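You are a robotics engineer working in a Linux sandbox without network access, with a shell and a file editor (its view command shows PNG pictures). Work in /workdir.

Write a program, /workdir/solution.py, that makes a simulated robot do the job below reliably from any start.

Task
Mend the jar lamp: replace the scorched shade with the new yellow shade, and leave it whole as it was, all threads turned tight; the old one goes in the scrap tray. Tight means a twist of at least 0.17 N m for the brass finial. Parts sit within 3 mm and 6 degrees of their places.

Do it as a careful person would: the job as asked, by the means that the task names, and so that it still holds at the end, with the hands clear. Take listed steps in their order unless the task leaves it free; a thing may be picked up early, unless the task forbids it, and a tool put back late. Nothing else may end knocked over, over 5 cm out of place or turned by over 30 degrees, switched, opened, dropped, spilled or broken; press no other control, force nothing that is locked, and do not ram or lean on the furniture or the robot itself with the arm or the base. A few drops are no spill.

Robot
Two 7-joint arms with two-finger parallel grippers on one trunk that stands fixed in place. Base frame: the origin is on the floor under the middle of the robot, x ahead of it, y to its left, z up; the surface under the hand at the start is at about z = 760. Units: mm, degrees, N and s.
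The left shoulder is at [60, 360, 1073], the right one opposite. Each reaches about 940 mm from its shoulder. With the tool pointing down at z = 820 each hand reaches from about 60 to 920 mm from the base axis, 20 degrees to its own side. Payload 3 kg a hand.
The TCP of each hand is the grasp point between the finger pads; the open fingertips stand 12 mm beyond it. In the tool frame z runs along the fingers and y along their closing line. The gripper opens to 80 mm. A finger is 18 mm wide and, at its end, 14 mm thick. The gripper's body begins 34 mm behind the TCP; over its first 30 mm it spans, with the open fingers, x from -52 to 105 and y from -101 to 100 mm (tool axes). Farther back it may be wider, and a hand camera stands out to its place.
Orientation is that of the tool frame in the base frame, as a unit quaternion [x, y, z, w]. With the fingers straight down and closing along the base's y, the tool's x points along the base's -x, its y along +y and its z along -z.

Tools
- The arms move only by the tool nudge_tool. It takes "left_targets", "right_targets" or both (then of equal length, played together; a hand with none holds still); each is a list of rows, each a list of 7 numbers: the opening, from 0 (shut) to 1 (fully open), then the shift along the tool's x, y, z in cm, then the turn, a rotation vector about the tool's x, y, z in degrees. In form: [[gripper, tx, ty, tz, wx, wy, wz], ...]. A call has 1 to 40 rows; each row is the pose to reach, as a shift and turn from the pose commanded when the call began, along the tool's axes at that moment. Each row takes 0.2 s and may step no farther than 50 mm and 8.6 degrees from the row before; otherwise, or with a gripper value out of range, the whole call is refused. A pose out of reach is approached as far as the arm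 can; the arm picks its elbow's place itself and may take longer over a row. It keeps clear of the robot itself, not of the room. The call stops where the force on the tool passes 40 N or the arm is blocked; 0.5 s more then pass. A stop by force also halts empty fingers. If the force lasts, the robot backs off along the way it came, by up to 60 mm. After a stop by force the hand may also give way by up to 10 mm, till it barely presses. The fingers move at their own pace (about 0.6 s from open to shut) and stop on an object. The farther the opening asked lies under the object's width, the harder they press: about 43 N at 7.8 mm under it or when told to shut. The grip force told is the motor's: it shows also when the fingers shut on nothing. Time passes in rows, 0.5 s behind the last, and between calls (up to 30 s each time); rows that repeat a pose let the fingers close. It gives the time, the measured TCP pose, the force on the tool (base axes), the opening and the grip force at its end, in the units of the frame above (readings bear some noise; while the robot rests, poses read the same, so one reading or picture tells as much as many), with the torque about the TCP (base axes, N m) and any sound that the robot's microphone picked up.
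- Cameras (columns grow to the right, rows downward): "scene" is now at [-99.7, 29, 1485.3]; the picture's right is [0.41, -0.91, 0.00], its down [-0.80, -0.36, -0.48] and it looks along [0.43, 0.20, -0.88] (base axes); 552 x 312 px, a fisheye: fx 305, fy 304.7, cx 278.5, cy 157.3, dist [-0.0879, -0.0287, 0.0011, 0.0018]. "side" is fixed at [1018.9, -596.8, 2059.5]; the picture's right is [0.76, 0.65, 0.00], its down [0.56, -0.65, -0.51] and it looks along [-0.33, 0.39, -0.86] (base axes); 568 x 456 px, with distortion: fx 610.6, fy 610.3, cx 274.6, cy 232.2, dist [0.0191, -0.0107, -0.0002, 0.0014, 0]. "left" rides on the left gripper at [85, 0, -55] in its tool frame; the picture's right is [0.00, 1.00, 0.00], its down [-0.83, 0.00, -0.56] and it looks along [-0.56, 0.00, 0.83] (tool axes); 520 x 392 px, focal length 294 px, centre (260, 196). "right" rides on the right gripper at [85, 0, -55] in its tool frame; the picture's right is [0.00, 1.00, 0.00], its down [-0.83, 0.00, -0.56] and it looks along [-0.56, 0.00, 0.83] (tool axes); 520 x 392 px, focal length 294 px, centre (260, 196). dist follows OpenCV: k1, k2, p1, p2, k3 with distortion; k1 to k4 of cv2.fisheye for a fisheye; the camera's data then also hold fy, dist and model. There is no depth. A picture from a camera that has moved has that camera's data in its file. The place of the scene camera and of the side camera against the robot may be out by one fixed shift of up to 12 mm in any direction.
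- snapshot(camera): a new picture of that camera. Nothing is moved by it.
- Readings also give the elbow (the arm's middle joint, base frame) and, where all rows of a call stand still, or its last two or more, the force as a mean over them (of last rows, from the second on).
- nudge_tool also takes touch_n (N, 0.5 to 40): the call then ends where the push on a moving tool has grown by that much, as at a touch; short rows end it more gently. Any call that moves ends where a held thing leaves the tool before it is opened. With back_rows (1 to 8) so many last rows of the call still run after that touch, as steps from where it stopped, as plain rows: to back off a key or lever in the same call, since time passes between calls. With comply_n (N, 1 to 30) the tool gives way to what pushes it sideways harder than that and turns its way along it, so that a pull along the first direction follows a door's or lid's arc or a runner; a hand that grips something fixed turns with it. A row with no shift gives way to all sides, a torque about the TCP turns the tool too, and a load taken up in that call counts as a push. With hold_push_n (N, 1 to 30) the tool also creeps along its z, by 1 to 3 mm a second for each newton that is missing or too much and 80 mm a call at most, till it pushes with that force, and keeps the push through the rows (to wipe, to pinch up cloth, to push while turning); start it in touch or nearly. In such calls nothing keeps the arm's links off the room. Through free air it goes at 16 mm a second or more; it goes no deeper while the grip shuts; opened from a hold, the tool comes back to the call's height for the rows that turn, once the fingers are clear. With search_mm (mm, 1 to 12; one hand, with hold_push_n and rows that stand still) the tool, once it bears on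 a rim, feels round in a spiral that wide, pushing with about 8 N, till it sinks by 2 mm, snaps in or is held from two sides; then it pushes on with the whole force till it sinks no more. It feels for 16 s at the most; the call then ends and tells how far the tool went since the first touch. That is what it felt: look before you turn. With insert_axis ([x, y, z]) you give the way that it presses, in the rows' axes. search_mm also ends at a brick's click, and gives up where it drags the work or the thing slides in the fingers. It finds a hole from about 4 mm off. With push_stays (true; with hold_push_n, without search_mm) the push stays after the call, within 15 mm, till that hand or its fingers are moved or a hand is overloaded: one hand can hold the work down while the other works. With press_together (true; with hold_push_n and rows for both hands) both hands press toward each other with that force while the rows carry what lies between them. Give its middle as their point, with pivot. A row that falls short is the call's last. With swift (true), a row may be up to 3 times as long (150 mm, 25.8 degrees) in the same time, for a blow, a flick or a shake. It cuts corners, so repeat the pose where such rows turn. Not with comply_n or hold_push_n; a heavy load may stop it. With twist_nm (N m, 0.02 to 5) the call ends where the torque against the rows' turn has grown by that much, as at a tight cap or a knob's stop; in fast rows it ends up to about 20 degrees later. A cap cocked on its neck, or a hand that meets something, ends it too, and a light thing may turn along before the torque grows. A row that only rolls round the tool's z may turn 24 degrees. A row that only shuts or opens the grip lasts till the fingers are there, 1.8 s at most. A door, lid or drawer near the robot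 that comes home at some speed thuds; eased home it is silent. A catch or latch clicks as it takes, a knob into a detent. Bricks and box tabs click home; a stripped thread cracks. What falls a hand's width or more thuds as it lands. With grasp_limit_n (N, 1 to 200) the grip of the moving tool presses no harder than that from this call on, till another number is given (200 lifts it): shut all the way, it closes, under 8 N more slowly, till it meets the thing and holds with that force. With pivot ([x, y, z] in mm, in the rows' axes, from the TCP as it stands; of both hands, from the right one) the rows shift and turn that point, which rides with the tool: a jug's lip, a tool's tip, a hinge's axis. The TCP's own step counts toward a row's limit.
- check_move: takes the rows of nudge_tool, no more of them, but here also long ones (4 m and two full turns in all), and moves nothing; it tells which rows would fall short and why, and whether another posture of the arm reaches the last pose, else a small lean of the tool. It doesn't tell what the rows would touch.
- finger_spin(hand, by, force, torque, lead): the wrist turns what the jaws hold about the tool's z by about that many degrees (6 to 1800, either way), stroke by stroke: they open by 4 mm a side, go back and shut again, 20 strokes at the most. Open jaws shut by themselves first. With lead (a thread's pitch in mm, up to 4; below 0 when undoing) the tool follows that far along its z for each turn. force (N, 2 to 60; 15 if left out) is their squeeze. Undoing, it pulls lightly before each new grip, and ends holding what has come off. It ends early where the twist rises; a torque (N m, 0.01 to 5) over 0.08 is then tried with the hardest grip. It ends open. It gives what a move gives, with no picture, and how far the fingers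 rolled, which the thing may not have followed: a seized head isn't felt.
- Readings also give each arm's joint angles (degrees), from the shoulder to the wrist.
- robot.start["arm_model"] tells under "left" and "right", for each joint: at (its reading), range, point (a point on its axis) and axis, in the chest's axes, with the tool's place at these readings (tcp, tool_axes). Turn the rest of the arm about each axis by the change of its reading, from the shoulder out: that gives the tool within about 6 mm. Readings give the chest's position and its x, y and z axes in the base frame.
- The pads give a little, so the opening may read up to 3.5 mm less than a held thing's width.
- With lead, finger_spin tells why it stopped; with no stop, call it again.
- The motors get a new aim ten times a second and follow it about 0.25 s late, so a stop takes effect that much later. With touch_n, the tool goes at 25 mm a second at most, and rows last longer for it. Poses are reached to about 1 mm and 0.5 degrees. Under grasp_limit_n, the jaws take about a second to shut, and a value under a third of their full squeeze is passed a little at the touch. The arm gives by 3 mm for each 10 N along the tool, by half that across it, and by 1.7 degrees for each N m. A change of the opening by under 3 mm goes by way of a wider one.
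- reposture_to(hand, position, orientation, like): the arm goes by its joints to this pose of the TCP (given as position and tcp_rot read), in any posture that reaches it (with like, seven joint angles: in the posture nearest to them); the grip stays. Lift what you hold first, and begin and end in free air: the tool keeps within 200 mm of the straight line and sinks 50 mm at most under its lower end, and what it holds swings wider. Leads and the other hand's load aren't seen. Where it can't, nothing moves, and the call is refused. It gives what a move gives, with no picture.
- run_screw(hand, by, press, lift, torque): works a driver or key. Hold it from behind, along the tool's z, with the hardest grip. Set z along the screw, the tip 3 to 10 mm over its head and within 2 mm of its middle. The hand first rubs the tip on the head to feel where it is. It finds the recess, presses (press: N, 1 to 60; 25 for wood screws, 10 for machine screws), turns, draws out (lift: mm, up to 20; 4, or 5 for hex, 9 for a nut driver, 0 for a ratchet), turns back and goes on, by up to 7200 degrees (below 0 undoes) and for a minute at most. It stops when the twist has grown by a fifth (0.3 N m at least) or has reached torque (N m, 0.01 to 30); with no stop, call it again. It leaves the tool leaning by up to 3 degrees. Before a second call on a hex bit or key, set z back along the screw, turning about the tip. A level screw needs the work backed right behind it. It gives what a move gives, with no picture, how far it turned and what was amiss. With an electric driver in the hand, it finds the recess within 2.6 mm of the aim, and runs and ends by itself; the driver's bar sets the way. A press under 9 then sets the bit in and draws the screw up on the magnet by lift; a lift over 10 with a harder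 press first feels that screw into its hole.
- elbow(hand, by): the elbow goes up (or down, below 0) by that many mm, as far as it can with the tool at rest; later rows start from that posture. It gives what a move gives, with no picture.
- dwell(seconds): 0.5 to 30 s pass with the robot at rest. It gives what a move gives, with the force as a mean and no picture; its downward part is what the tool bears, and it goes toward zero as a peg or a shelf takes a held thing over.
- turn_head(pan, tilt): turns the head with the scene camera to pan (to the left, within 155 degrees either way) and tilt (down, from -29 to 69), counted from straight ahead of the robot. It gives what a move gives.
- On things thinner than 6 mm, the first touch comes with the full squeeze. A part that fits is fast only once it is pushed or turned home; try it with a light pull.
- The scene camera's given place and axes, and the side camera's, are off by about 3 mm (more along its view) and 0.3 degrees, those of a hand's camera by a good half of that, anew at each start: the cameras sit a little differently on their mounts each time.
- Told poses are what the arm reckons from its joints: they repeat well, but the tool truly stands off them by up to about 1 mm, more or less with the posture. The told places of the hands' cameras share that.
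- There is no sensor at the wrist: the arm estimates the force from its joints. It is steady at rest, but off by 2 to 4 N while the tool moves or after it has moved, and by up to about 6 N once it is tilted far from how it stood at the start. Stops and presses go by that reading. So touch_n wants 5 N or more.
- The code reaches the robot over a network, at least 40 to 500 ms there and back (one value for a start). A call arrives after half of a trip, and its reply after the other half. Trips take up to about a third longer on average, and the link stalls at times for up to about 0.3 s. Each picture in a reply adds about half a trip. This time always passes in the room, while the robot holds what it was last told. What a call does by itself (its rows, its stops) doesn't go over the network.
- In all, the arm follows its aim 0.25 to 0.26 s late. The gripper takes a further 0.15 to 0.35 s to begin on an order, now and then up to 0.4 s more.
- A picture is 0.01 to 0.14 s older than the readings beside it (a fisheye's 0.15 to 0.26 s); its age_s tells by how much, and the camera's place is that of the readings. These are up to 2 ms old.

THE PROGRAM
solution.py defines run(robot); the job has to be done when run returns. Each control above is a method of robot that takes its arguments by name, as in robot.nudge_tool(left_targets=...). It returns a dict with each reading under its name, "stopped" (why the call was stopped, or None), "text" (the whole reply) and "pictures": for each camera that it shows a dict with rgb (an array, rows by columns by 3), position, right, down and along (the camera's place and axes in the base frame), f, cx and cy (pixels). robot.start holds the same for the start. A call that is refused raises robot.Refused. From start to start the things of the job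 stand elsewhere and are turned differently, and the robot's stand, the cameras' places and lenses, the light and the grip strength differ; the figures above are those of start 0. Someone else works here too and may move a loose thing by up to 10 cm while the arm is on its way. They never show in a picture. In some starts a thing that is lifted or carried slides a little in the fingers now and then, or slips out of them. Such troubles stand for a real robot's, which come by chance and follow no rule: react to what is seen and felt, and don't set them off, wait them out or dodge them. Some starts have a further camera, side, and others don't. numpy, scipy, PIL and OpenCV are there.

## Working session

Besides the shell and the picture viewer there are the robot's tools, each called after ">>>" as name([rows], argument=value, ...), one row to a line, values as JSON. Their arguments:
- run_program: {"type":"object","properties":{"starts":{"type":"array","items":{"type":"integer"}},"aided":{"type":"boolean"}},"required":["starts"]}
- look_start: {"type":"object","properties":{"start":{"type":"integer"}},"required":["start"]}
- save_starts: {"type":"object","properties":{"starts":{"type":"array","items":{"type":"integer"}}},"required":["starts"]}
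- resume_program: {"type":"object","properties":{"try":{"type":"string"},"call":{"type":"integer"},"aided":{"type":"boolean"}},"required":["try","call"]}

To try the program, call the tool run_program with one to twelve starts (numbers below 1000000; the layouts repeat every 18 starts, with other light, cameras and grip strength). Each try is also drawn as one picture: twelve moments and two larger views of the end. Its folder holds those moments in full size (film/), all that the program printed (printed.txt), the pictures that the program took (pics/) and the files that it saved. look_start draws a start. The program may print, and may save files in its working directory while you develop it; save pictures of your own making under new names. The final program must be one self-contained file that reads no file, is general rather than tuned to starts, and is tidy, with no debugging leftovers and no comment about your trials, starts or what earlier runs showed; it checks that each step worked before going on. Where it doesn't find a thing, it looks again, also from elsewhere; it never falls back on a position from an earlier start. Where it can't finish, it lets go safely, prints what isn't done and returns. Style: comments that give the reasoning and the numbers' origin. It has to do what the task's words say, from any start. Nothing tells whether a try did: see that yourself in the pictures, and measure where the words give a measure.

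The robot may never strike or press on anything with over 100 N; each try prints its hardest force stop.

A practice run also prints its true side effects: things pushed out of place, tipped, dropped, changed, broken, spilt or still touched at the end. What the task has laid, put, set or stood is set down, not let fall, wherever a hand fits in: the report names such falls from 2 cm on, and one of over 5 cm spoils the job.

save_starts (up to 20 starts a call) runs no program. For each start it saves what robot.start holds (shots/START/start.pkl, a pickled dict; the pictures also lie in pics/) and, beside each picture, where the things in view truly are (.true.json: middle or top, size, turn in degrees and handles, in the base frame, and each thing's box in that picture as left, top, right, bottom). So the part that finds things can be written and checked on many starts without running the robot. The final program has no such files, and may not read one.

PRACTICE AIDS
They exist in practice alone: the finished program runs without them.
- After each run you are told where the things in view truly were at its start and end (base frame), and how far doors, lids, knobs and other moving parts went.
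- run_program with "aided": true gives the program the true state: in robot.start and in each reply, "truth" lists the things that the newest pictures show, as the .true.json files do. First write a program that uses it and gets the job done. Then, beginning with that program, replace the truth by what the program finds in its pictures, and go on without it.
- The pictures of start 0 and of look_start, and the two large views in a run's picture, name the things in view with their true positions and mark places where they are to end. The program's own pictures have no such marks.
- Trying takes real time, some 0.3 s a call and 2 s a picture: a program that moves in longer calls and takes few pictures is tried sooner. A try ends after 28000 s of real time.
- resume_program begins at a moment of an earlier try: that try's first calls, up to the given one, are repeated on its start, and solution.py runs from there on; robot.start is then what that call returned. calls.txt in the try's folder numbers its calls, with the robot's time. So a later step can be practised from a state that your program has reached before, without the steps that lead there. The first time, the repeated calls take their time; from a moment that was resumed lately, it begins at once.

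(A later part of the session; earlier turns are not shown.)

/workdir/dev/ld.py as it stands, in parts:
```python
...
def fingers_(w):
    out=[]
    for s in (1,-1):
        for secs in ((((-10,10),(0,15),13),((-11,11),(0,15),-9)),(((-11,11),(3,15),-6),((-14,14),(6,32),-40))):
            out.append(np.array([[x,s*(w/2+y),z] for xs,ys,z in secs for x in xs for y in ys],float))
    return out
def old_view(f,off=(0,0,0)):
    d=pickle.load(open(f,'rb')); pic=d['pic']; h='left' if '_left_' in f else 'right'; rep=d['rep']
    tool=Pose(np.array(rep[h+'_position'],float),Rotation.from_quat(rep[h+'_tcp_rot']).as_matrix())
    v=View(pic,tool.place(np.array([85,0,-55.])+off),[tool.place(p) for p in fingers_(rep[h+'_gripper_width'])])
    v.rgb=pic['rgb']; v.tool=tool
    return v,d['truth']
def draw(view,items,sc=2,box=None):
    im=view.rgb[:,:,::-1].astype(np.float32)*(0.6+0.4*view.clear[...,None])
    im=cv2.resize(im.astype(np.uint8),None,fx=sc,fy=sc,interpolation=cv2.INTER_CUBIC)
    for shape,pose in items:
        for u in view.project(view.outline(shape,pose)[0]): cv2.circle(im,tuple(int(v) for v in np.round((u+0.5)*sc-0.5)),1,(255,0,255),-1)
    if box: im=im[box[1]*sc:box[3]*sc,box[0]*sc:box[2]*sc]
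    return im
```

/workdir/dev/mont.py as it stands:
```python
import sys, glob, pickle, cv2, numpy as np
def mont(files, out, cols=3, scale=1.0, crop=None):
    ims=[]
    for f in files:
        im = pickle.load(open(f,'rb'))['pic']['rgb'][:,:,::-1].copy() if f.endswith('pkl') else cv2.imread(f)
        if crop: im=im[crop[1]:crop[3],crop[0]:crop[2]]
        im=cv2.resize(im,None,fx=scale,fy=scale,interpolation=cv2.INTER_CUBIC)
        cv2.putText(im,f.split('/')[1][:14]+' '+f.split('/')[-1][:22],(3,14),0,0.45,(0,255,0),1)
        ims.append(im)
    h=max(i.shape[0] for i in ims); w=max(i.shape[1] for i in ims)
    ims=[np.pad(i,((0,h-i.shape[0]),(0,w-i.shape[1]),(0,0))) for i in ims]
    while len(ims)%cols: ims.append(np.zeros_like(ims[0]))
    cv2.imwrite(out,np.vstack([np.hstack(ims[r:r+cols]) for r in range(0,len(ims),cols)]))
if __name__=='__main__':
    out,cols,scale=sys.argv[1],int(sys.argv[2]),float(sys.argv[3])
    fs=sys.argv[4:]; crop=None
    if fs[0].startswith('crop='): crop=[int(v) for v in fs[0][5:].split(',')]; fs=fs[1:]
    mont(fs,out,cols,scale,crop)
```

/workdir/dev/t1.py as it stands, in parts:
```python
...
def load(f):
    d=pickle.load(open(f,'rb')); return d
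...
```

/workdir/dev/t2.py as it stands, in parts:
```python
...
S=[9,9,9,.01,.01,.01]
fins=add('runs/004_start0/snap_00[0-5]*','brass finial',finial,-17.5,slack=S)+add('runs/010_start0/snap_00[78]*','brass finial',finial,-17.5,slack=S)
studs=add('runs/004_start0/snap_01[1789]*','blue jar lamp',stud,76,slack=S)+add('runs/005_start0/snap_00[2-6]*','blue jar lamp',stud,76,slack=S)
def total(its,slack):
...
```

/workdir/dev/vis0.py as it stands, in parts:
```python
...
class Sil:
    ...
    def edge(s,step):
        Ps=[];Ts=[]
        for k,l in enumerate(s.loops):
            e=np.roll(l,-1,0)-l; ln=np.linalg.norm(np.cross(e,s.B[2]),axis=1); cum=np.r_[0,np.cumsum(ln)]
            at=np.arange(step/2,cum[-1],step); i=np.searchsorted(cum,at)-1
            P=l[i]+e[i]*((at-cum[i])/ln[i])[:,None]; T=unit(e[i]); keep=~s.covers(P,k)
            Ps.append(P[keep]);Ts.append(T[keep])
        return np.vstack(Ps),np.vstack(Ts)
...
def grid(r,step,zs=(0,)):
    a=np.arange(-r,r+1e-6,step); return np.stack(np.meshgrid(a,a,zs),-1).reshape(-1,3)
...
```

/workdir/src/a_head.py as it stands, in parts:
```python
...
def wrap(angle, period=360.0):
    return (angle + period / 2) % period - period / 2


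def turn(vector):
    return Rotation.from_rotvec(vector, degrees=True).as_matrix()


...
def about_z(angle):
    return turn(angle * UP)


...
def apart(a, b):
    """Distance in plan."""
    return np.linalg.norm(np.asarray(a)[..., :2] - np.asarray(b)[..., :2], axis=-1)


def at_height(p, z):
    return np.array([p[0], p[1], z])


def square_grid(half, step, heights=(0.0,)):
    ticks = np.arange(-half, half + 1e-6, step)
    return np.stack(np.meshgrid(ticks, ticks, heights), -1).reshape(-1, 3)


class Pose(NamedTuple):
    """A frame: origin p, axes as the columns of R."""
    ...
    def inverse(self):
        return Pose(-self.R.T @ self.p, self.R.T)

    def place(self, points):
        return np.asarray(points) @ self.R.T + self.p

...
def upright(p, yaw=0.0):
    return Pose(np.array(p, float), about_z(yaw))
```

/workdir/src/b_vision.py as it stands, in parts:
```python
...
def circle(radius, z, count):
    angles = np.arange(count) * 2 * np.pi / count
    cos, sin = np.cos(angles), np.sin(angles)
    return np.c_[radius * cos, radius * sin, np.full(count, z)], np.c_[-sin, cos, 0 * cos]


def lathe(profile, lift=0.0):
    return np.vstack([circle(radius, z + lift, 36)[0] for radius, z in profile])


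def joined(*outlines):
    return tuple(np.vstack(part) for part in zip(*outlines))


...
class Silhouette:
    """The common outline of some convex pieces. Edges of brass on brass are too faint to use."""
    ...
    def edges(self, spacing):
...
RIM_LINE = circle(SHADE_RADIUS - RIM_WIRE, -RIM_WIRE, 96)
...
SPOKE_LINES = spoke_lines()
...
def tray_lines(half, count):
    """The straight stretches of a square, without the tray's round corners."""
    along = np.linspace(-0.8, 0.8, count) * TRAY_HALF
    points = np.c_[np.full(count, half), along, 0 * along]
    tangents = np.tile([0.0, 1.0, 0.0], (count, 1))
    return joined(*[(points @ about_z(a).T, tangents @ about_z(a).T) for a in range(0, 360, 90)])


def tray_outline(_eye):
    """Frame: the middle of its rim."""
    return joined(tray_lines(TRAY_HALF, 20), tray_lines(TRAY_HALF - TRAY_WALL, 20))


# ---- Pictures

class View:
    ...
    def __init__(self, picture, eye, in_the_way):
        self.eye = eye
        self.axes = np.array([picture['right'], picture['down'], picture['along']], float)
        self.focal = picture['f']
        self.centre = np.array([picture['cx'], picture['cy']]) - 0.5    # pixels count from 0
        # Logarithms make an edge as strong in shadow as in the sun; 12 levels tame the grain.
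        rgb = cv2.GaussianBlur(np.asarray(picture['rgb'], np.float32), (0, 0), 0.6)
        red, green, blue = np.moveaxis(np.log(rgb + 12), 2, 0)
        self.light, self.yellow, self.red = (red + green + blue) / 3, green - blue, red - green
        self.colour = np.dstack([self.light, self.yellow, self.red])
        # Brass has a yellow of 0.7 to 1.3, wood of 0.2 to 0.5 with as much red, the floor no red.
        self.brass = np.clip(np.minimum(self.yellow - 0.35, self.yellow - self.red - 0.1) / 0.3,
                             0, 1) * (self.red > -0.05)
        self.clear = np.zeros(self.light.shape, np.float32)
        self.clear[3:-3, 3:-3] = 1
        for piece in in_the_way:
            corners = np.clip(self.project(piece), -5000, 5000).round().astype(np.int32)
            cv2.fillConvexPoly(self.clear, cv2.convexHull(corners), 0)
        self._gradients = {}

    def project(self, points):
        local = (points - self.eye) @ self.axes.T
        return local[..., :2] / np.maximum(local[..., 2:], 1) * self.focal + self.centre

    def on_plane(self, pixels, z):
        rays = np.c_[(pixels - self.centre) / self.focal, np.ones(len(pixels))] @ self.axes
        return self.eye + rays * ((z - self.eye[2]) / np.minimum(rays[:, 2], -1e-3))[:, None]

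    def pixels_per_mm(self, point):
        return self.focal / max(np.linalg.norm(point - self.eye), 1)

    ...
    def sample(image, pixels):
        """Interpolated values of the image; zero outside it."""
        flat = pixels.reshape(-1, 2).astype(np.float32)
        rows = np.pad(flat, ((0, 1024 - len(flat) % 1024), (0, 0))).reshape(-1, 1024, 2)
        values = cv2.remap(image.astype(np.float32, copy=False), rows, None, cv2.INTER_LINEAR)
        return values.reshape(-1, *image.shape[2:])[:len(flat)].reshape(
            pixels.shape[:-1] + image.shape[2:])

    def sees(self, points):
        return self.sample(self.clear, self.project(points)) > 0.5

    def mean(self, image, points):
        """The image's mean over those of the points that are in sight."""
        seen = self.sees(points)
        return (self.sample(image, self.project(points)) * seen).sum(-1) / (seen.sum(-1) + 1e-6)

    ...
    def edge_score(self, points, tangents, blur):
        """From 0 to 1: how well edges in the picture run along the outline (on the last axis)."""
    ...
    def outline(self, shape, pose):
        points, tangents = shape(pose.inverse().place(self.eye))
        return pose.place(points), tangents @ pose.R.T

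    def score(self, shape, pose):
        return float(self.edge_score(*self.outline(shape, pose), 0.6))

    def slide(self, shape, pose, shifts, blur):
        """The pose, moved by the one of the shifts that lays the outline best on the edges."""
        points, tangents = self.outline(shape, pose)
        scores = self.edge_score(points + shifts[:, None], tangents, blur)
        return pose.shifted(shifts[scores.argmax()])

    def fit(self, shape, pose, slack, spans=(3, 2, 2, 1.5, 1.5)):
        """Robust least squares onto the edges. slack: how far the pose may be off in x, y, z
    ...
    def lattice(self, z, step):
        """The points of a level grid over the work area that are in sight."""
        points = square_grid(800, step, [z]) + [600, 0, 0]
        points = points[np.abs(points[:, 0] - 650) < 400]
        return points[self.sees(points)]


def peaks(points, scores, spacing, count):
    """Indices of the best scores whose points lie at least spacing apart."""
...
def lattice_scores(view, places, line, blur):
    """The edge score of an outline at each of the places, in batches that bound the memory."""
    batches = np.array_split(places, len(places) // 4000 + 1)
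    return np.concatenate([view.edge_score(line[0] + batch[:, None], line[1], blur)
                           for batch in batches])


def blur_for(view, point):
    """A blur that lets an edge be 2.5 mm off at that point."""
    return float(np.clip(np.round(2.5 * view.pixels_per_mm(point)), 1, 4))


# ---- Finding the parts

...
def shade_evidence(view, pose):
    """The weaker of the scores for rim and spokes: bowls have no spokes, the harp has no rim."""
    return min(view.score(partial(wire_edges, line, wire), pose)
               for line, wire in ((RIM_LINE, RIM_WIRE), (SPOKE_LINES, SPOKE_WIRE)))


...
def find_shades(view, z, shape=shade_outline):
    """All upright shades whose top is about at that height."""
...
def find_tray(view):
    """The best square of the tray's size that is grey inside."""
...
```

```bash
cd /workdir && cat >> dev/t4.py <<'E'
pickle.dump((T,F),open('v/tf.pkl','wb'))
E
python3 dev/t4.py >/dev/null; python3 - <<'E'
import pickle,numpy as np
T,F=pickle.load(open('/workdir/v/tf.pkl','rb'))
for tag in ('ov','mid','_lamp','_yel'):
    t=[r for r in T if r[0].endswith(tag)]; f=[r for r in F if r[0].endswith(tag)]
    print(tag,'T',np.percentile([r[4] for r in t],[0,10,50]),'F',np.percentile([r[4] for r in f],[50,95,100]))
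print('low brass',[r for r in T if r[6]<0.6])
print('low yellow',[(r[0],r[7]) for r in T if r[1]=='yel' and r[7]<0.5])
print('false with brass',*[r for r in F if r[4]>0.3 and max(r[5],r[6])>0.25],sep='\n')
E
```

```text
ov T [0.4   0.435 0.555] F [0.25  0.496 0.56 ]
mid T [0.59 0.63 0.74] F [0.24 0.4  0.47]
_lamp T [0.54  0.615 0.69 ] F [0.2  0.38 0.48]
_yel T [0.73  0.753 0.79 ] F [0.17  0.335 0.45 ]
low brass [('14/snap_000_left_ov', 'yel', np.float64(1.0), array([ 2.,  0., -6.]), 0.66, 0.03, 0.0, 0.61), ('14/snap_011_left_yel', 'yel', np.float64(1.0), array([ 2., -4., -6.]), 0.77, 0.04, 0.0, 0.53), ('10/snap_011_left_yel', 'yel', np.float64(1.0), array([1., 1., 2.]), 0.8, 0.26, 0.25, 0.52), ('3/snap_011_left_yel', 'yel', np.float64(1.0), array([ 2., -1., -1.]), 0.81, 0.44, 0.36, 0.65)]
low yellow [('14/snap_001_right_ov', 0.39), ('3/snap_000_left_ov', 0.38), ('3/snap_006_left_lamp', 0.29), ('14/snap_009_left_yelmid', 0.39), ('12/snap_009_left_yelmid', 0.47), ('3/snap_009_left_yelmid', 0.46), ('10/snap_009_left_yelmid', 0.47)]
false with brass
('3/snap_001_right_ov', 'yel', np.float64(0.0), array([ -59., -190.,   22.]), 0.45, 0.07, 0.35, 0.23)
('4/snap_001_right_ov', 'yel', np.float64(0.0), array([   4., -167.,   35.]), 0.45, 0.05, 0.34, 0.17)
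('1/snap_012_left_yel', 'yel', np.float64(1.0), array([ 29., -74.,   2.]), 0.42, 0.27, 0.08, 0.59)
('12/snap_007_right_tray', 'yel', np.float64(0.0), array([ 360., -271.,  -13.]), 0.42, 0.09, 0.4, 0.34)
('12/snap_010_left_yel', 'yel', np.float64(1.0), array([ -2.,  -2., -10.]), 0.42, 0.26, 1.0, 0.55)
('14/snap_000_left_ov', 'yel', np.float64(1.0), array([211., -98.,  55.]), 0.42, 0.01, 0.36, 0.39)
('8/snap_012_left_yel', 'yel', np.float64(1.0), array([ 32., -74.,   4.]), 0.42, 0.45, 0.01, 0.65)
('10/snap_003_right_lampmid', 'yel', np.float64(0.46), array([ -9., -55., -15.]), 0.41, 0.84, 0.65, 0.29)
('12/snap_009_left_yelmid', 'yel', np.float64(1.0), array([ 119., -358.,   12.]), 0.41, 0.2, 0.51, 0.46)
('2/snap_000_left_ov', 'sco', np.float64(1.0), array([-68., 189.,  -9.]), 0.41, 0.37, 0.55, 0.31)
('10/snap_003_right_lampmid', 'yel', np.float64(0.46), array([  91., -302.,   -2.]), 0.4, 0.31, 0.06, 0.23)
('14/snap_010_left_yel', 'yel', np.float64(1.0), array([-1., -7.,  0.]), 0.4, 0.36, 0.8, 0.43)
('8/snap_000_left_ov', 'yel', np.float64(1.0), array([  65., -205.,    9.]), 0.4, 0.2, 0.33, 0.34)
('8/snap_009_left_yelmid', 'yel', np.float64(1.0), array([ -9., -10., -15.]), 0.4, 0.37, 0.43, 0.4)
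('1/snap_007_right_tray', 'sco', np.float64(0.0), array([  49., -486.,   -2.]), 0.39, 0.01, 0.3, 0.29)
('2/snap_006_left_lamp', 'yel', np.float64(0.75), array([ 330., -255.,   -4.]), 0.39, 0.23, 0.43, 0.35)
('2/snap_009_left_yelmid', 'yel', np.float64(1.0), array([  43., -228.,    1.]), 0.39, 0.46, 0.52, 0.37)
('2/snap_009_left_yelmid', 'yel', np.float64(1.0), array([-3.,  7.,  6.]), 0.38, 0.18, 0.83, 0.34)
('4/snap_012_left_yel', 'yel', np.float64(1.0), array([-8.,  2.,  0.]), 0.38, 0.12, 0.48, 0.31)
('4/snap_003_left_lampmid', 'sco', np.float64(1.0), array([ -5., 177.,   5.]), 0.37, 0.37, 0.0, 0.44)
('4/snap_011_left_yel', 'yel', np.float64(1.0), array([-83.,  10.,   4.]), 0.37, 0.39, 0.0, 0.48)
('8/snap_006_right_lamp', 'sco', np.float64(1.0), array([1., 5., 8.]), 0.37, 0.22, 0.83, 0.31)
('1/snap_003_right_lampmid', 'sco', np.float64(1.0), array([-113.,  157.,    2.]), 0.36, 0.34, 0.1, 0.46)
('3/snap_011_left_yel', 'yel', np.float64(1.0), array([-41.,  65.,  -9.]), 0.35, 0.4, 0.24, 0.4)
('1/snap_006_right_lamp', 'sco', np.float64(1.0), array([-6., -3., -6.]), 0.34, 0.21, 1.0, 0.18)
('8/snap_007_right_tray', 'sco', np.float64(0.0), array([ 110., -490.,   -7.]), 0.34, 0.14, 0.29, 0.25)
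('2/snap_001_right_ov', 'yel', np.float64(0.0), array([  82., -182.,   31.]), 0.33, 0.39, 0.29, 0.2)
('2/snap_010_left_yel', 'yel', np.float64(1.0), array([50., 61., -1.]), 0.33, 0.58, 0.0, 0.46)
('4/snap_000_left_ov', 'yel', np.float64(1.0), array([368., 311.,  -7.]), 0.33, 0.21, 0.35, 0.37)
('1/snap_000_left_ov', 'yel', np.float64(1.0), array([ -9.,   4., -35.]), 0.32, 0.33, 0.13, 0.38)
('10/snap_003_right_lampmid', 'yel', np.float64(0.46), array([  1., -55., -12.]), 0.32, 0.75, 0.56, 0.35)
('4/snap_003_left_lampmid', 'sco', np.float64(1.0), array([-30., 156.,   3.]), 0.32, 0.33, 0.0, 0.46)
('8/snap_009_left_yelmid', 'sco', np.float64(0.78), array([ 0., -2.,  4.]), 0.32, 0.44, 0.34, 0.38)
('10/snap_007_right_tray', 'yel', np.float64(0.0), array([ 330., -217.,   -1.]), 0.31, 0.12, 0.55, 0.36)
('10/snap_011_left_yel', 'yel', np.float64(1.0), array([-45.,  65.,  -4.]), 0.31, 0.24, 0.42, 0.3)
('12/snap_005_right_lamp', 'yel', np.float64(0.52), array([ 345., -251.,   -6.]), 0.31, 0.11, 0.4, 0.29)
('12/snap_007_right_tray', 'yel', np.float64(0.0), array([ 352., -268.,  -10.]), 0.31, 0.08, 0.3, 0.33)
('3/snap_004_left_lamp', 'yel', np.float64(0.0), array([-115., -234.,  -10.]), 0.31, 0.38, 0.2, 0.24)
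('8/snap_006_right_lamp', 'sco', np.float64(1.0), array([ -8., -13.,  -7.]), 0.31, 0.28, 0.71, 0.18)
```

```bash
cd /workdir && python3 dev/mont.py v/a.png 3 1.0 runs/015_start14/snap_011* runs/015_start14/snap_009* runs/015_start3/snap_006* runs/015_start10/snap_000* runs/015_start12/snap_010* runs/015_start1/snap_009*
```

```text
(no output)
```

View /workdir/v/a.png

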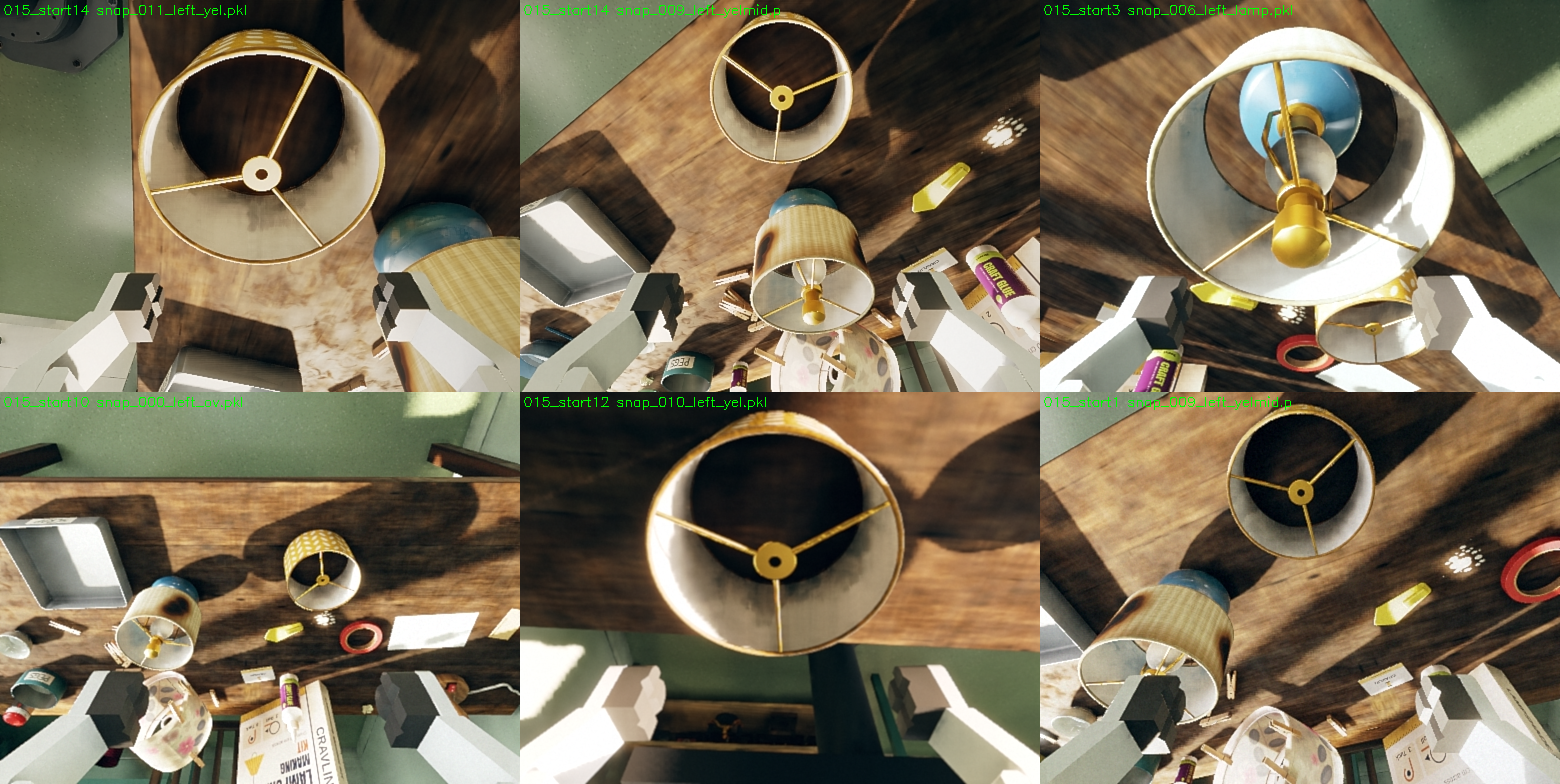

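```bash
cd /workdir && cat > dev/t4.py <<'E'
import sys; sys.path.insert(0,'dev')
from ld import *
rows=[]
for f in sorted(glob.glob('runs/015_start*/snap_*')):
    if 'scene' in f or 'shut' in f: continue
    v,tr=old_view(f)
    for z,name,shape in ((ON_TABLE,'yellow shade',shade_outline),(ON_LAMP,'scorched shade',partial(shade_outline,on_lamp=True,finial=True))):
        c=at_height(tr[name]['centre'],z) if name in tr else np.zeros(3)
        for p in find_shades(v,z,shape):
            dist=np.linalg.norm(p.p-c)
            good=dist<15 and abs(wrap(p.yaw-tr[name]['yaw']-90,120))<5
            rows.append((f,name,p,good,dist,z))
pickle.dump([(f,n,tuple(p),g,d,z) for f,n,p,g,d,z in rows],open('v/tf.pkl','wb'))
E
python3 dev/t4.py; cat > dev/t5.py <<'E'
import sys; sys.path.insert(0,'dev')
from ld import *
rows=pickle.load(open('v/tf.pkl','rb')); V={}; out=[]
for f,n,p,g,d,z in rows:
    if f not in V: V={f:old_view(f)[0]}
    v=V[f]; p=Pose(*p); shape=shade_outline if n[0]=='y' else partial(shade_outline,on_lamp=True,finial=True)
    if d<15 and not g: continue
    if g and any(o[0]==f and o[1]==n and o[2] for o in out): continue
    full=v.score(shape,p); e=shade_evidence(v,p)
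    hub=p.place(circle(8,HUB_TOP,12)[0]); br=v.mean(v.brass,hub)
    # lining
    wall=lathe([(68,zz) for zz in (-10,-25,-40)]); eye=p.inverse().place(v.eye)
    at=wall+(eye-wall)*wall[:,2:]/(wall[:,2:]-eye[2]); W=p.place(wall[apart(at,0*UP)<63])
    pale=(np.abs(v.yellow-0.1)<0.22)&(np.abs(v.red-0.05)<0.17)&(v.light>3.9)
    lin=v.mean(pale,W) if len(W) else 0
    rim=p.place(RIM_LINE[0]); px=v.project(rim[v.sees(rim)]); yy=v.sample(v.yellow,px); 
    out.append((f,n,g,full,e,float(br),float(lin),abs(p.p[2]-z),v.pixels_per_mm(p.p),np.percentile(yy,75) if len(yy) else 0,v.sees(rim).mean()))
A=np.array([o[2:] for o in out],float); g=A[:,0]>0
for lo,hi in ((0,0.8),(0.8,1.4),(1.4,9)):
    m=(A[:,6]>=lo)&(A[:,6]<hi); print('ppm',lo,hi,(m&g).sum())
    for k,nm in ((1,'full'),(2,'min'),(3,'brass'),(4,'lining'),(5,'dz')): print('  ',nm,'T',np.percentile(A[m&g,k],[0,10,50,100]).round(2),'F',np.percentile(A[m&~g,k],[50,90,99,100]).round(2))
    S=(A[:,1]+A[:,2])/2+0.1*A[:,3]-0.5*np.maximum(0.75-A[:,4],0)-0.01*np.maximum(A[:,5]-8,0)
    print('   S T',np.sort(S[m&g])[:5].round(2),'F',np.sort(S[m&~g])[-5:].round(2))
    for nm in 'ys': print('   colour',nm,np.percentile([o[9] for o,k in zip(out,m&g) if k and o[1][0]==nm],[0,10,50,90,100]).round(2))
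E
python3 dev/t5.py
```

```text
ppm 0 0.8 29
   full T [0.57 0.61 0.68 0.81] F [0.31 0.4  0.52 0.54]
   min T [0.4  0.46 0.56 0.77] F [0.24 0.41 0.55 0.56]
   brass T [0.   0.81 0.98 1.  ] F [0.   0.23 0.57 0.81]
   lining T [0.88 0.92 0.98 1.  ] F [0.3  0.94 1.   1.  ]
   dz T [0.04 0.32 1.55 5.93] F [ 7.87 22.67 47.22 93.45]
   S T [0.59 0.6  0.61 0.63 0.65] F [0.36 0.36 0.39 0.4  0.43]
   colour y [0.33 0.34 0.46 0.66 0.68]
   colour s [0.1  0.13 0.16 0.2  0.23]
ppm 0.8 1.4 18
   full T [0.63 0.67 0.74 0.83] F [0.25 0.33 0.36 0.39]
   min T [0.54 0.61 0.72 0.8 ] F [0.22 0.31 0.4  0.41]
   brass T [0.86 0.92 0.99 1.  ] F [0.   0.18 0.58 0.84]
   lining T [0.89 0.95 0.99 1.  ] F [0.27 0.96 1.   1.  ]
   dz T [0.12 0.57 1.39 6.93] F [ 4.39 10.94 17.5  19.02]
   S T [0.7  0.72 0.72 0.75 0.78] F [0.3  0.31 0.32 0.33 0.33]
   colour y [0.36 0.44 0.56 0.67 0.72]
   colour s [0.14 0.16 0.19 0.26 0.28]
ppm 1.4 9 48
   full T [0.67 0.71 0.76 0.82] F [0.19 0.27 0.35 0.39]
   min T [0.61 0.65 0.74 0.82] F [0.16 0.27 0.41 0.42]
   brass T [0.   0.64 0.95 1.  ] F [0.01 0.15 0.33 0.71]
   lining T [0.89 0.91 0.95 0.99] F [0.37 0.66 0.9  0.98]
   dz T [0.02 0.25 1.07 6.48] F [2.71 7.06 9.59 9.9 ]
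   S T [0.71 0.73 0.74 0.74 0.75] F [0.26 0.28 0.28 0.29 0.35]
   colour y [0.51 0.58 0.76 0.84 0.9 ]
   colour s [0.24 0.24 0.31 0.35 0.41]
```

```bash
cd /workdir && cat > dev/t6.py <<'E'
import sys; sys.path.insert(0,'dev')
from ld import *
t0=time.time(); n=0; T=[];F=[]
for f in sorted(glob.glob('runs/015_start*/snap_*')):
    if not any(k in f for k in ('left_ov','right_ov','tray','mid')): continue
    v,tr=old_view(f); n+=1
    s=int(f.split('start')[1].split('/')[0]); tr=pickle.load(open(glob.glob(f'runs/015_start{s}/snap_012*')[0],'rb'))['truth']
    t=tr['scrap tray']; c=at_height(t.get('centre',t.get('top')),800); vis=v.sees(upright(c,t['yaw']).place(tray_lines(100,10)[0])).mean()
    res=find_tray(v); hit=False
    for sc,gr,p in res:
        rec=(f[14:-4],round(vis,2),(p.p-c).round(0),round(wrap(p.yaw-t['yaw'],90),1),round(sc,2),round(float(gr),2))
        if np.linalg.norm(p.p-c)<15:
            if not hit: T.append(rec); hit=True; last=(v,p)
        else: F.append(rec)
    if not hit and vis>0.5: print('MISS',f,vis)
print((time.time()-t0)/n)
for r in sorted(T,key=lambda r:r[4])[:14]: print('T',*r)
for r in sorted(F,key=lambda r:-r[4])[:8]: print('F',*r)
print(np.mean([r[2] for r in T],0))
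v,tr=old_view(glob.glob('runs/015_start3/snap_007*')[0]); p=max(find_tray(v),key=lambda r:r[0])[2]
cv2.imwrite('v/a.png',draw(v,[(tray_outline,p)]))
E
python3 dev/t6.py
```

```text
0.20038079619407653
T 3/snap_000_left_ov 0.7 [0. 8. 1.] -4.2 0.63 1.0
T 12/snap_007_right_tray 0.55 [-2.  3.  2.] -0.2 0.65 1.0
T 3/snap_003_left_lampmid 0.85 [ 2. -1. -2.] 0.4 0.69 1.0
T 14/snap_001_right_ov 1.0 [-3. 10.  4.] 0.2 0.71 1.0
T 14/snap_009_left_yelmid 0.48 [-0.  9. -0.] 1.5 0.71 1.0
T 10/snap_000_left_ov 0.98 [1. 3. 0.] 1.0 0.72 1.0
T 14/snap_007_right_tray 0.55 [-2.  2.  2.] 0.2 0.72 1.0
T 8/snap_001_right_ov 1.0 [-0. -1.  2.] 0.7 0.72 1.0
T 2/snap_000_left_ov 0.5 [1. 2. 1.] -0.1 0.73 1.0
T 3/snap_007_right_tray 0.57 [3. 0. 2.] 0.1 0.73 0.83
T 4/snap_000_left_ov 0.9 [-1.  2.  1.] 0.5 0.73 1.0
T 1/snap_007_right_tray 0.55 [-2. -0.  1.] -0.5 0.74 1.0
T 10/snap_007_right_tray 0.55 [0. 1. 2.] -0.1 0.74 0.86
T 2/snap_007_right_tray 0.55 [1. 1. 1.] -0.1 0.74 1.0
F 4/snap_001_right_ov 1.0 [-20.  -5.   5.] -0.1 0.67 1.0
F 3/snap_000_left_ov 0.7 [411. 695.   0.] 43.8 0.65 0.57
F 3/snap_000_left_ov 0.7 [-14.   7.   1.] 0.4 0.63 1.0
F 12/snap_000_left_ov 0.42 [ 0. 35. -0.] 0.9 0.62 0.67
F 12/snap_000_left_ov 0.42 [-1. 36.  0.] 0.4 0.61 0.67
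F 14/snap_001_right_ov 1.0 [379. 895.   0.] -41.9 0.61 0.26
F 14/snap_001_right_ov 1.0 [373. 890.   0.] -39.4 0.61 0.14
F 3/snap_000_left_ov 0.7 [-14.   7.   1.] 1.2 0.61 0.89
[-0.90909091  2.27272727  2.09090909]
```

View /workdir/v/a.png

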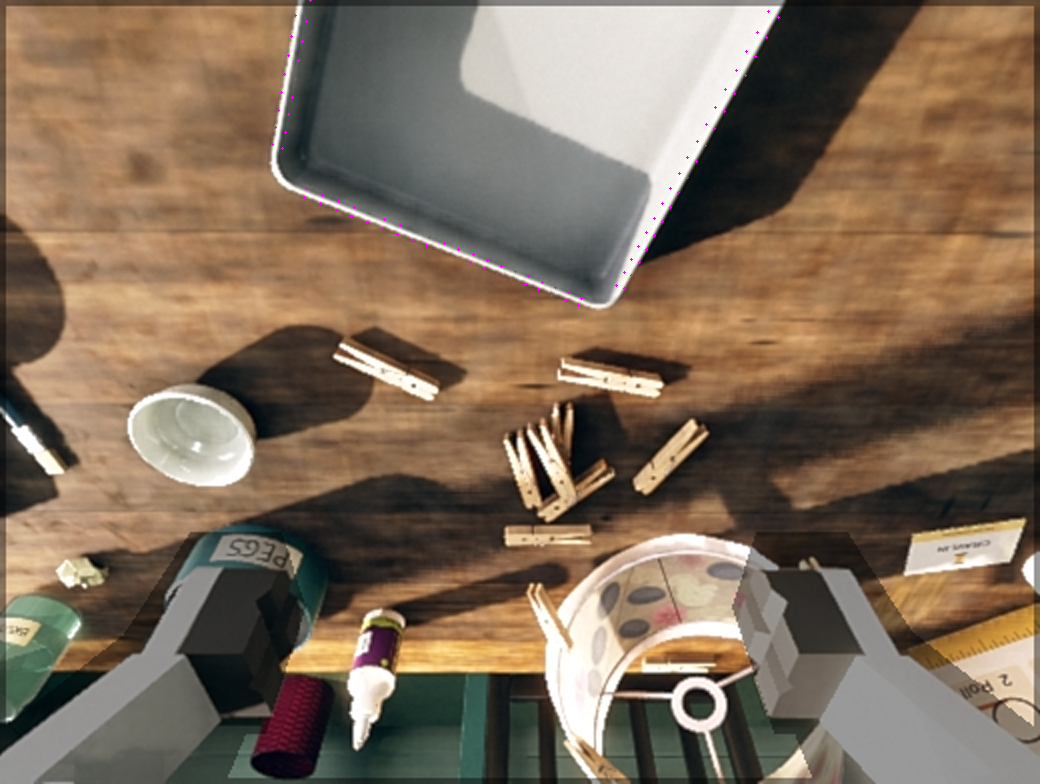

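```bash
cd /workdir && python3 - <<'E'
s=open('src/b_vision.py').read()
a=s.index('def tray_outline'); b=s.index('# ---- Pictures')
s=s[:a]+'''TRAY_PIECE = np.vstack([tray_lines(TRAY_HALF, 2)[0],
                        tray_lines(TRAY_HALF, 2)[0] - TRAY_HEIGHT * UP])


def tray_outline(eye):
    """Frame: the middle of its rim."""
    return joined(Silhouette([TRAY_PIECE], eye).edges(5.0), tray_lines(TRAY_HALF - TRAY_WALL, 20))


'''+s[b:]
a=s.index('# ---- Finding the parts')
s=s[:a]+'''# ---- Finding the parts. Each finder gives (evidence, pose) pairs. Real parts have an evidence of
# 0.6 and more, clutter and shadows one of 0.45 at the most.

SURE = 0.52
FREE = (9, 9, 9, 3, 3, 9)                   # slack of a fit in all six ways
LEVEL = (9, 9, 9, 0.01, 0.01, 9)            # ... of a thing that is known to stand level
RESTING = (9, 9, 0.05, 0.01, 0.01, 9)       # ... and whose height is known as well


def sure(found):
    return sorted((pair for pair in found if pair[0] > SURE), key=lambda pair: -pair[0])


def shade_evidence(view, shape, pose):
    # Rim and spokes must both be there: a bowl has no spokes, the harp has no rim.
    weaker = min(view.score(partial(wire_edges, line, wire), pose)
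                 for line, wire in ((RIM_LINE, RIM_WIRE), (SPOKE_LINES, SPOKE_WIRE)))
    # The hub's colour counts little, as it glints white in the sun. The lining is always pale.
    hub = view.mean(view.brass, pose.place(circle(8, HUB_TOP, 12)[0]))
    wall = lathe([(SHADE_RADIUS - 3, z) for z in (-10, -25, -40)])
    eye = pose.inverse().place(view.eye)
    at_top = wall + (eye - wall) * wall[:, 2:] / (wall[:, 2:] - eye[2])
    lining = view.mean(view.pale, pose.place(wall[apart(at_top, 0 * UP) < SHADE_RADIUS - 8]))
    return (view.score(shape, pose) + weaker) / 2 + 0.1 * hub - 0.5 * max(0.75 - lining, 0)


def rim_yellowness(view, pose):
    """Above 0 for the yellow shade's binding, below 0 for the old one's cream."""
    rim = pose.place(RIM_LINE[0])
    values = view.sample(view.yellow, view.project(rim[view.sees(rim)]))
    # From afar the thin rim is mixed with what lies beside it, and both look paler.
    between = np.interp(view.pixels_per_mm(pose.p), (0.6, 1.1, 1.8), (0.28, 0.33, 0.46))
    return float(np.percentile(values, 75)) - between if len(values) else 0.0


def settle_shade(view, guess, shape, slack=FREE):
    """The shade that lies within a few mm and degrees of the guess."""
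    pose = view.slide(shape, guess, square_grid(4, 1, range(-8, 9, 2)), blur_for(view, guess.p) / 2)
    pose = view.fit(shape, view.fit(shape, pose, slack, (5, 4, 3)), slack)
    return shade_evidence(view, shape, pose), pose


def best_spoke_yaw(view, pose):
    turns = [Pose(pose.p, pose.R @ about_z(angle)) for angle in np.arange(0, 120, 2.0)]
    spokes = partial(wire_edges, SPOKE_LINES, SPOKE_WIRE)
    blur = blur_for(view, pose.p) / 2
    return max(turns, key=lambda turned: view.edge_score(*view.outline(spokes, turned), blur)
               + view.mean(view.brass, turned.place(SPOKE_LINES[0])))


def find_shades(view, z, shape):
    """Upright shades whose top is about at that height: first the rim, then the spokes."""
    places = view.lattice(z, 4)
    rim = joined(circle(SHADE_RADIUS, -RIM_WIRE, 20), circle(SHADE_RADIUS - 2 * RIM_WIRE, 0, 21))
    middle = view.on_plane(view.centre[None], z)[0]
    found = []
    for i in peaks(places, lattice_scores(view, places, rim, blur_for(view, middle)), 12, 6):
        pose = view.fit(partial(wire_edges, RIM_LINE, RIM_WIRE), upright(places[i]), LEVEL,
                        (6, 4, 3))
        evidence, pose = settle_shade(view, best_spoke_yaw(view, pose), shape, LEVEL)
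        # A circle of another size fits only at a wrong height; 8 mm are the camera's own error.
        found.append((evidence - 0.01 * max(abs(pose.p[2] - z) - 8, 0), pose))
    return found


def find_tray(view):
    """Squares of the tray's size that are grey in the corners, which a shade leaves free."""
    places = view.lattice(TABLE + TRAY_HEIGHT, 6)
    places = places[view.mean(view.grey, places[:, None] + circle(88, 0, 16)[0]) > 0.3]
    squares = []
    for yaw in range(0, 90, 5):
        line = [part @ about_z(yaw).T for part in tray_lines(TRAY_HALF - TRAY_WALL / 2, 8)]
        scores = lattice_scores(view, places, line, 1.5)
        squares += [(scores[i], upright(places[i], yaw)) for i in peaks(places, scores, 20, 2)]
    found = []
    for _, pose in sorted(squares, key=lambda pair: -pair[0])[:8]:
        pose = view.slide(tray_outline, pose, square_grid(21, 3), 1.0)
        pose = view.fit(tray_outline, pose, (9, 9, 2, 0.01, 0.01, 9), (5, 4, 3, 2))
        inside = view.mean(view.grey, pose.place(tray_lines(TRAY_HALF - 14, 2)[0]))
        outside = view.mean(view.grey, pose.place(tray_lines(TRAY_HALF + 14, 5)[0]))
        whole = view.sees(pose.place(tray_lines(TRAY_HALF, 5)[0])).mean()
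        found.append((view.score(tray_outline, pose) - 0.5 * max(0.7 - inside, 0)
                      - 0.5 * max(outside - 0.4, 0) - max(0.7 - whole, 0), pose))
    return found


def brass_spots(view, z, count):
    """Places at that height with the most brass around them, and less of it farther out."""
    places = view.lattice(z, 4)
    inner, outer = (view.mean(view.brass, places[:, None] + circle(radius, 0, 8)[0])
                    for radius in (7, 26))
    return places[peaks(places, inner - outer - 0.15, 20, count)]


def settle_saddle(view, guess, within):
    """The lamp's bare top within so many mm of the guess."""
    pose = view.slide(saddle_outline, guess, square_grid(within, 1), blur_for(view, guess.p) / 2)
    pose = view.fit(saddle_outline, pose, RESTING)
    # The blue jar lies straight under it, and shows around the bulb.
    jar = at_height(pose.p, TABLE + JAR_MIDDLE + 25) + lathe([(30, 0), (42, -10)])
    return view.score(saddle_outline, pose) - max(0.25 - view.mean(view.blue, jar), 0), pose


def find_saddle(view):
    return [settle_saddle(view, upright(spot), 8) for spot in brass_spots(view, SADDLE, 6)]


def finial_evidence(view, pose):
    """It is brass within its outline, and what lies just outside is not."""
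    middle = pose.place(20 * UP)
    points = view.outline(finial_outline, pose)[0]
    inside, outside = (view.mean(view.brass, middle + scale * (points - middle))
                       for scale in (0.65, 1.4))
    return view.score(finial_outline, pose) - 0.6 * max(0.6 - inside + outside, 0)


def settle_finial(view, guess, within, slack=RESTING):
    pose = view.slide(finial_outline, guess, square_grid(within, 1), blur_for(view, guess.p) / 2)
    pose = view.fit(finial_outline, pose, slack)
    return finial_evidence(view, pose), pose


def find_finial(view, floor):
    """The finial on a floor of that height, standing or lying."""
    found = []
    for spot in brass_spots(view, floor + 18, 5):
        guesses = [upright(at_height(spot, floor))]
        for yaw in range(0, 360, 20):
            lying = Pose(at_height(spot, floor + HEAD_WIDTH / 2), about_z(yaw) @ turn([0, 90, 0]))
            guesses.append(Pose(lying.place(-20 * UP), lying.R))
        found += [settle_finial(view, guess, 10) for guess in guesses]
    return found


class TableMap:
    """Where bare table top has been seen, on a grid."""
    STEP = 5.0

    def __init__(self):
        xs, ys = np.arange(250, 1050, self.STEP), np.arange(-800, 800, self.STEP)
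        self.cells = np.stack(np.meshgrid(xs, ys, [TABLE], indexing='ij'), -1)[:, :, 0]
        self.wood = np.zeros(self.cells.shape[:2], bool)
        self.shadow = self.wood.copy()

    def add(self, view):
        pixels, seen = view.project(self.cells), view.sees(self.cells)
        self.wood |= seen & (view.sample(view.wood, pixels) > 0.5)
        self.shadow |= seen & (view.sample(view.dark, pixels) > 0.5)

    def room(self):
        """For each cell, the distance to the nearest thing or to the table's edge."""
        # The top is the hull of the broad wooden patches, without the legs that show below it.
        broad = cv2.morphologyEx(self.wood.astype(np.uint8), cv2.MORPH_OPEN, np.ones((11, 11)))
        top = np.zeros_like(broad)
        if broad.any():
            cv2.fillConvexPoly(top, cv2.convexHull(cv2.findNonZero(broad)), 1)
        free = cv2.medianBlur(top & (self.wood | self.shadow), 3)
        return cv2.distanceTransform(np.pad(free, 1), cv2.DIST_L2, 5)[1:-1, 1:-1] * self.STEP
'''
s=s.replace('''        self.clear = np.zeros(self.light.shape, np.float32)
''','''        self.wood = (self.red > 0.14) & (self.red < 0.65) & (self.yellow < 0.7) & (self.light < 5.1)
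        self.pale = (abs(self.yellow - 0.1) < 0.22) & (abs(self.red - 0.05) < 0.17) & (self.light > 3.9)
        self.grey = (abs(self.yellow - 0.05) < 0.15) & (abs(self.red) < 0.2) & (self.light > 3.7)
        self.blue = (self.red < -0.12) & (self.yellow < 0.05)
        self.dark = self.light < 3.9
        self.clear = np.zeros(self.light.shape, np.float32)
''')
open('src/b_vision.py','w').write(s)
s=open('dev/ld.py').read()
s=s.replace("((((-10,10),(0,15),13),((-11,11),(0,15),-9)),(((-11,11),(3,15),-6),((-14,14),(6,32),-40)))","((((-10,10),(0,15),9),((-10,10),(0,15),-10)),(((-10,10),(4,15),-8),((-12,12),(14,30),-36)))")
open('dev/ld.py','w').write(s)
E
cat > dev/t6.py <<'E'
import sys; sys.path.insert(0,'dev')
from ld import *
def report(name,T,F,t):
    print(name,len(T),'time',round(t,2))
    for r in sorted(T,key=lambda r:r[0])[:6]: print('  T',*r)
    for r in sorted(F,key=lambda r:-r[0])[:5]: print('  F',*r)
t0=time.time(); n=0; T=[];F=[]
for f in sorted(glob.glob('runs/015_start*/snap_*')):
    if not any(k in f for k in ('left_ov','right_ov','tray','mid')): continue
    v,tr=old_view(f); n+=1
    s=int(f.split('start')[1].split('/')[0]); tr=pickle.load(open(glob.glob(f'runs/015_start{s}/snap_012*')[0],'rb'))['truth']
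    t=tr['scrap tray']; c=at_height(t.get('centre',t.get('top')),800); vis=v.sees(upright(c,t['yaw']).place(tray_lines(100,10)[0])).mean()
    res=sorted(find_tray(v),key=lambda r:-r[0])
    for k,(sc,p) in enumerate(res):
        rec=(round(sc,2),f[14:-4],round(vis,2),(p.p-c).round(0),round(wrap(p.yaw-t['yaw'],90),1))
        if np.linalg.norm(p.p-c)>15: F.append(rec)
        elif k==0 and vis>0.7: T.append(rec)
    if vis>0.7 and (not res or np.linalg.norm(res[0][1].p-c)>15): print('MISS',f,vis)
report('tray',T,F,(time.time()-t0)/n)
files=[f for f in sorted(glob.glob('runs/0[01][0-9]_start0/snap_*')) if '002_' not in f[:9]]
for nm,fn in (('saddle',find_saddle),('finial',lambda v:find_finial(v,TABLE))):
    T=[];F=[];t0=time.time();n=0
    for f in files+sorted(glob.glob('runs/015_start*/snap_00[01]*')):
        v,tr=old_view(f,(0,0,2.7) if '_right_' in f and 'start0' in f else (0,0,0)); n+=1
        if nm=='saddle': c=at_height(tr['blue jar lamp']['centre'],SADDLE); present=apart(tr['scorched shade']['centre'],c)>100 and apart(tr['yellow shade']['centre'],c)>100 and v.sees(c[None])[0]; mid=0*UP
        else: c=np.array(tr['brass finial']['centre'],float); present=c[2]<779 and v.sees(c[None])[0]; mid=17.5*UP
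        res=sorted(fn(v),key=lambda r:-r[0])
        for k,(sc,p) in enumerate(res):
            e=p.place(mid)-c; rec=(round(sc,2),f[5:-4],e.round(1),round(p.tilt),round(v.pixels_per_mm(p.p),1))
            if np.linalg.norm(e)>12: F.append(rec)
            elif k==0 and present: T.append(rec)
        if present and (not res or np.linalg.norm(res[0][1].place(mid)-c)>12): print('MISS',nm,f)
    report(nm,T,F,(time.time()-t0)/n)
    print([(r[2].tolist(),r[3]) for r in T])
ims=[]
for s in (1,2,3,4,8,10,12,14):
    m=TableMap()
    for f in glob.glob(f'runs/015_start{s}/snap_00[01]*'): m.add(old_view(f)[0])
    r=m.room(); im=np.dstack([np.clip(r*2,0,255),(r>0)*100,m.wood*120]).astype(np.uint8); ims.append(im)
cv2.imwrite('v/a.png',cv2.resize(np.vstack([np.hstack(ims[:4]),np.hstack(ims[4:])]),None,fx=1.3,fy=1.3))
E
python3 dev/t6.py
```

```text
tray 11 time 0.48
  T 0.47 3/snap_003_left_lampmid 0.85 [2. 2. 1.] -1.9
  T 0.65 10/snap_000_left_ov 0.98 [0. 2. 0.] -0.4
  T 0.66 4/snap_000_left_ov 0.9 [-1. -0.  2.] -0.1
  T 0.69 14/snap_001_right_ov 1.0 [-2.  4.  1.] -0.2
  T 0.69 8/snap_001_right_ov 1.0 [-2.  1.  3.] -0.1
  T 0.73 12/snap_001_right_ov 1.0 [ 1. -0.  1.] 0.3
  F 0.5 2/snap_001_right_ov 1.0 [-41.  97.  -8.] 0.2
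  F 0.5 2/snap_001_right_ov 1.0 [-49.  96.  -6.] -0.3
  F 0.44 1/snap_000_left_ov 0.22 [465. 818.  -1.] 21.2
  F 0.44 12/snap_001_right_ov 1.0 [-62.  99.  -1.] 0.0
  F 0.43 8/snap_001_right_ov 1.0 [-53.  96.  -6.] 0.9
saddle 17 time 0.08
  T 0.61 011_start0/snap_003_right_ [ 0.5 -0.1 -0. ] 0 1.9
  T 0.62 011_start0/snap_004_right_ [-0.  -0.3 -0. ] 0 2.3
  T 0.63 011_start0/snap_005_right_ [-0.1 -0.4 -0. ] 0 2.5
  T 0.64 005_start0/snap_004_left_ [ 2.   0.3 -0. ] 0 1.7
  T 0.64 005_start0/snap_013_right_ [ 0.3 -0.4 -0. ] 0 1.9
  T 0.64 005_start0/snap_014_right_ [ 0.2 -0.2 -0. ] 0 2.3
  F 0.58 015_start1/snap_000_left_ov [-126.4  223.4   -0. ] 0 0.7
  F 0.55 015_start2/snap_000_left_ov [-68.9 199.2  -0. ] 0 0.7
  F 0.47 015_start2/snap_000_left_ov [18.3 -4.5 -0. ] 0 0.7
  F 0.4 010_start0/snap_005_left_ [-18.4  48.9  -0. ] 0 4.0
  F 0.4 015_start2/snap_001_right_ov [ 119.4 -697.7    0. ] 0 0.5
[([2.3, 0.2, -0.0], 0), ([2.2, 0.4, 0.0], 0), ([2.6, 0.1, 0.0], 0), ([2.0, 0.3, -0.0], 0), ([1.8, -0.1, -0.0], 0), ([2.3, -0.1, -0.0], 0), ([1.8, 0.0, -0.0], 0), ([1.8, -0.1, -0.0], 0), ([2.0, -0.4, -0.0], 0), ([1.9, 0.1, -0.0], 0), ([0.3, -0.4, -0.0], 0), ([0.2, -0.2, -0.0], 0), ([-0.0, -0.2, -0.0], 0), ([0.5, -0.1, -0.0], 0), ([-0.0, -0.3, -0.0], 0), ([-0.1, -0.4, -0.0], 0), ([0.0, -0.4, -0.0], 0)]
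finial 18 time 1.22
  T 0.56 004_start0/snap_003_right_ [ 1.6 -0.3 -0.5] 0 2.5
  T 0.6 010_start0/snap_009_right_ [-0.5 -0.4  0.5] 0 2.2
  T 0.64 010_start0/snap_008_right_ [-0.1  0.5  0.5] 0 2.2
  T 0.67 004_start0/snap_005_right_ [-0.4 -1.3  0.5] 0 2.0
  T 0.68 004_start0/snap_004_right_ [-0.7 -1.   0.5] 0 2.6
  T 0.69 005_start0/snap_015_right_ [-0.6 -1.2 -1. ] 90 1.1
  F 0.71 015_start1/snap_000_left_ov [ -76.8  204.  -166.5] 0 0.5
  F 0.67 015_start14/snap_001_right_ov [  56.1  227.2 -172. ] 90 0.4
  F 0.66 005_start0/snap_004_left_ [560.3 409.   -5. ] 90 0.4
  F 0.66 015_start3/snap_001_right_ov [ 546.8  164.1 -172. ] 90 0.3
  F 0.65 015_start12/snap_001_right_ov [ 141.1  186.6 -172. ] 90 0.3
[([1.6, -0.3, -0.5], 0), ([-0.7, -1.0, 0.5], 0), ([-0.4, -1.3, 0.5], 0), ([0.5, -0.5, 0.5], 0), ([-1.2, -1.0, -1.0], 90), ([-0.3, -1.3, -1.0], 90), ([-0.6, -1.2, -1.0], 90), ([-0.0, -1.1, 0.5], 0), ([-0.3, -1.4, 0.5], 0), ([-0.6, -1.3, 0.5], 0), ([-0.3, 0.0, 0.5], 0), ([-0.1, 0.5, 0.5], 0), ([-0.5, -0.4, 0.5], 0), ([0.3, -1.6, 0.5], 0), ([0.4, -1.2, 0.5], 0), ([-0.5, -0.5, 0.5], 0), ([0.4, -1.2, 0.5], 0), ([-0.2, -0.7, -0.5], 0)]
```

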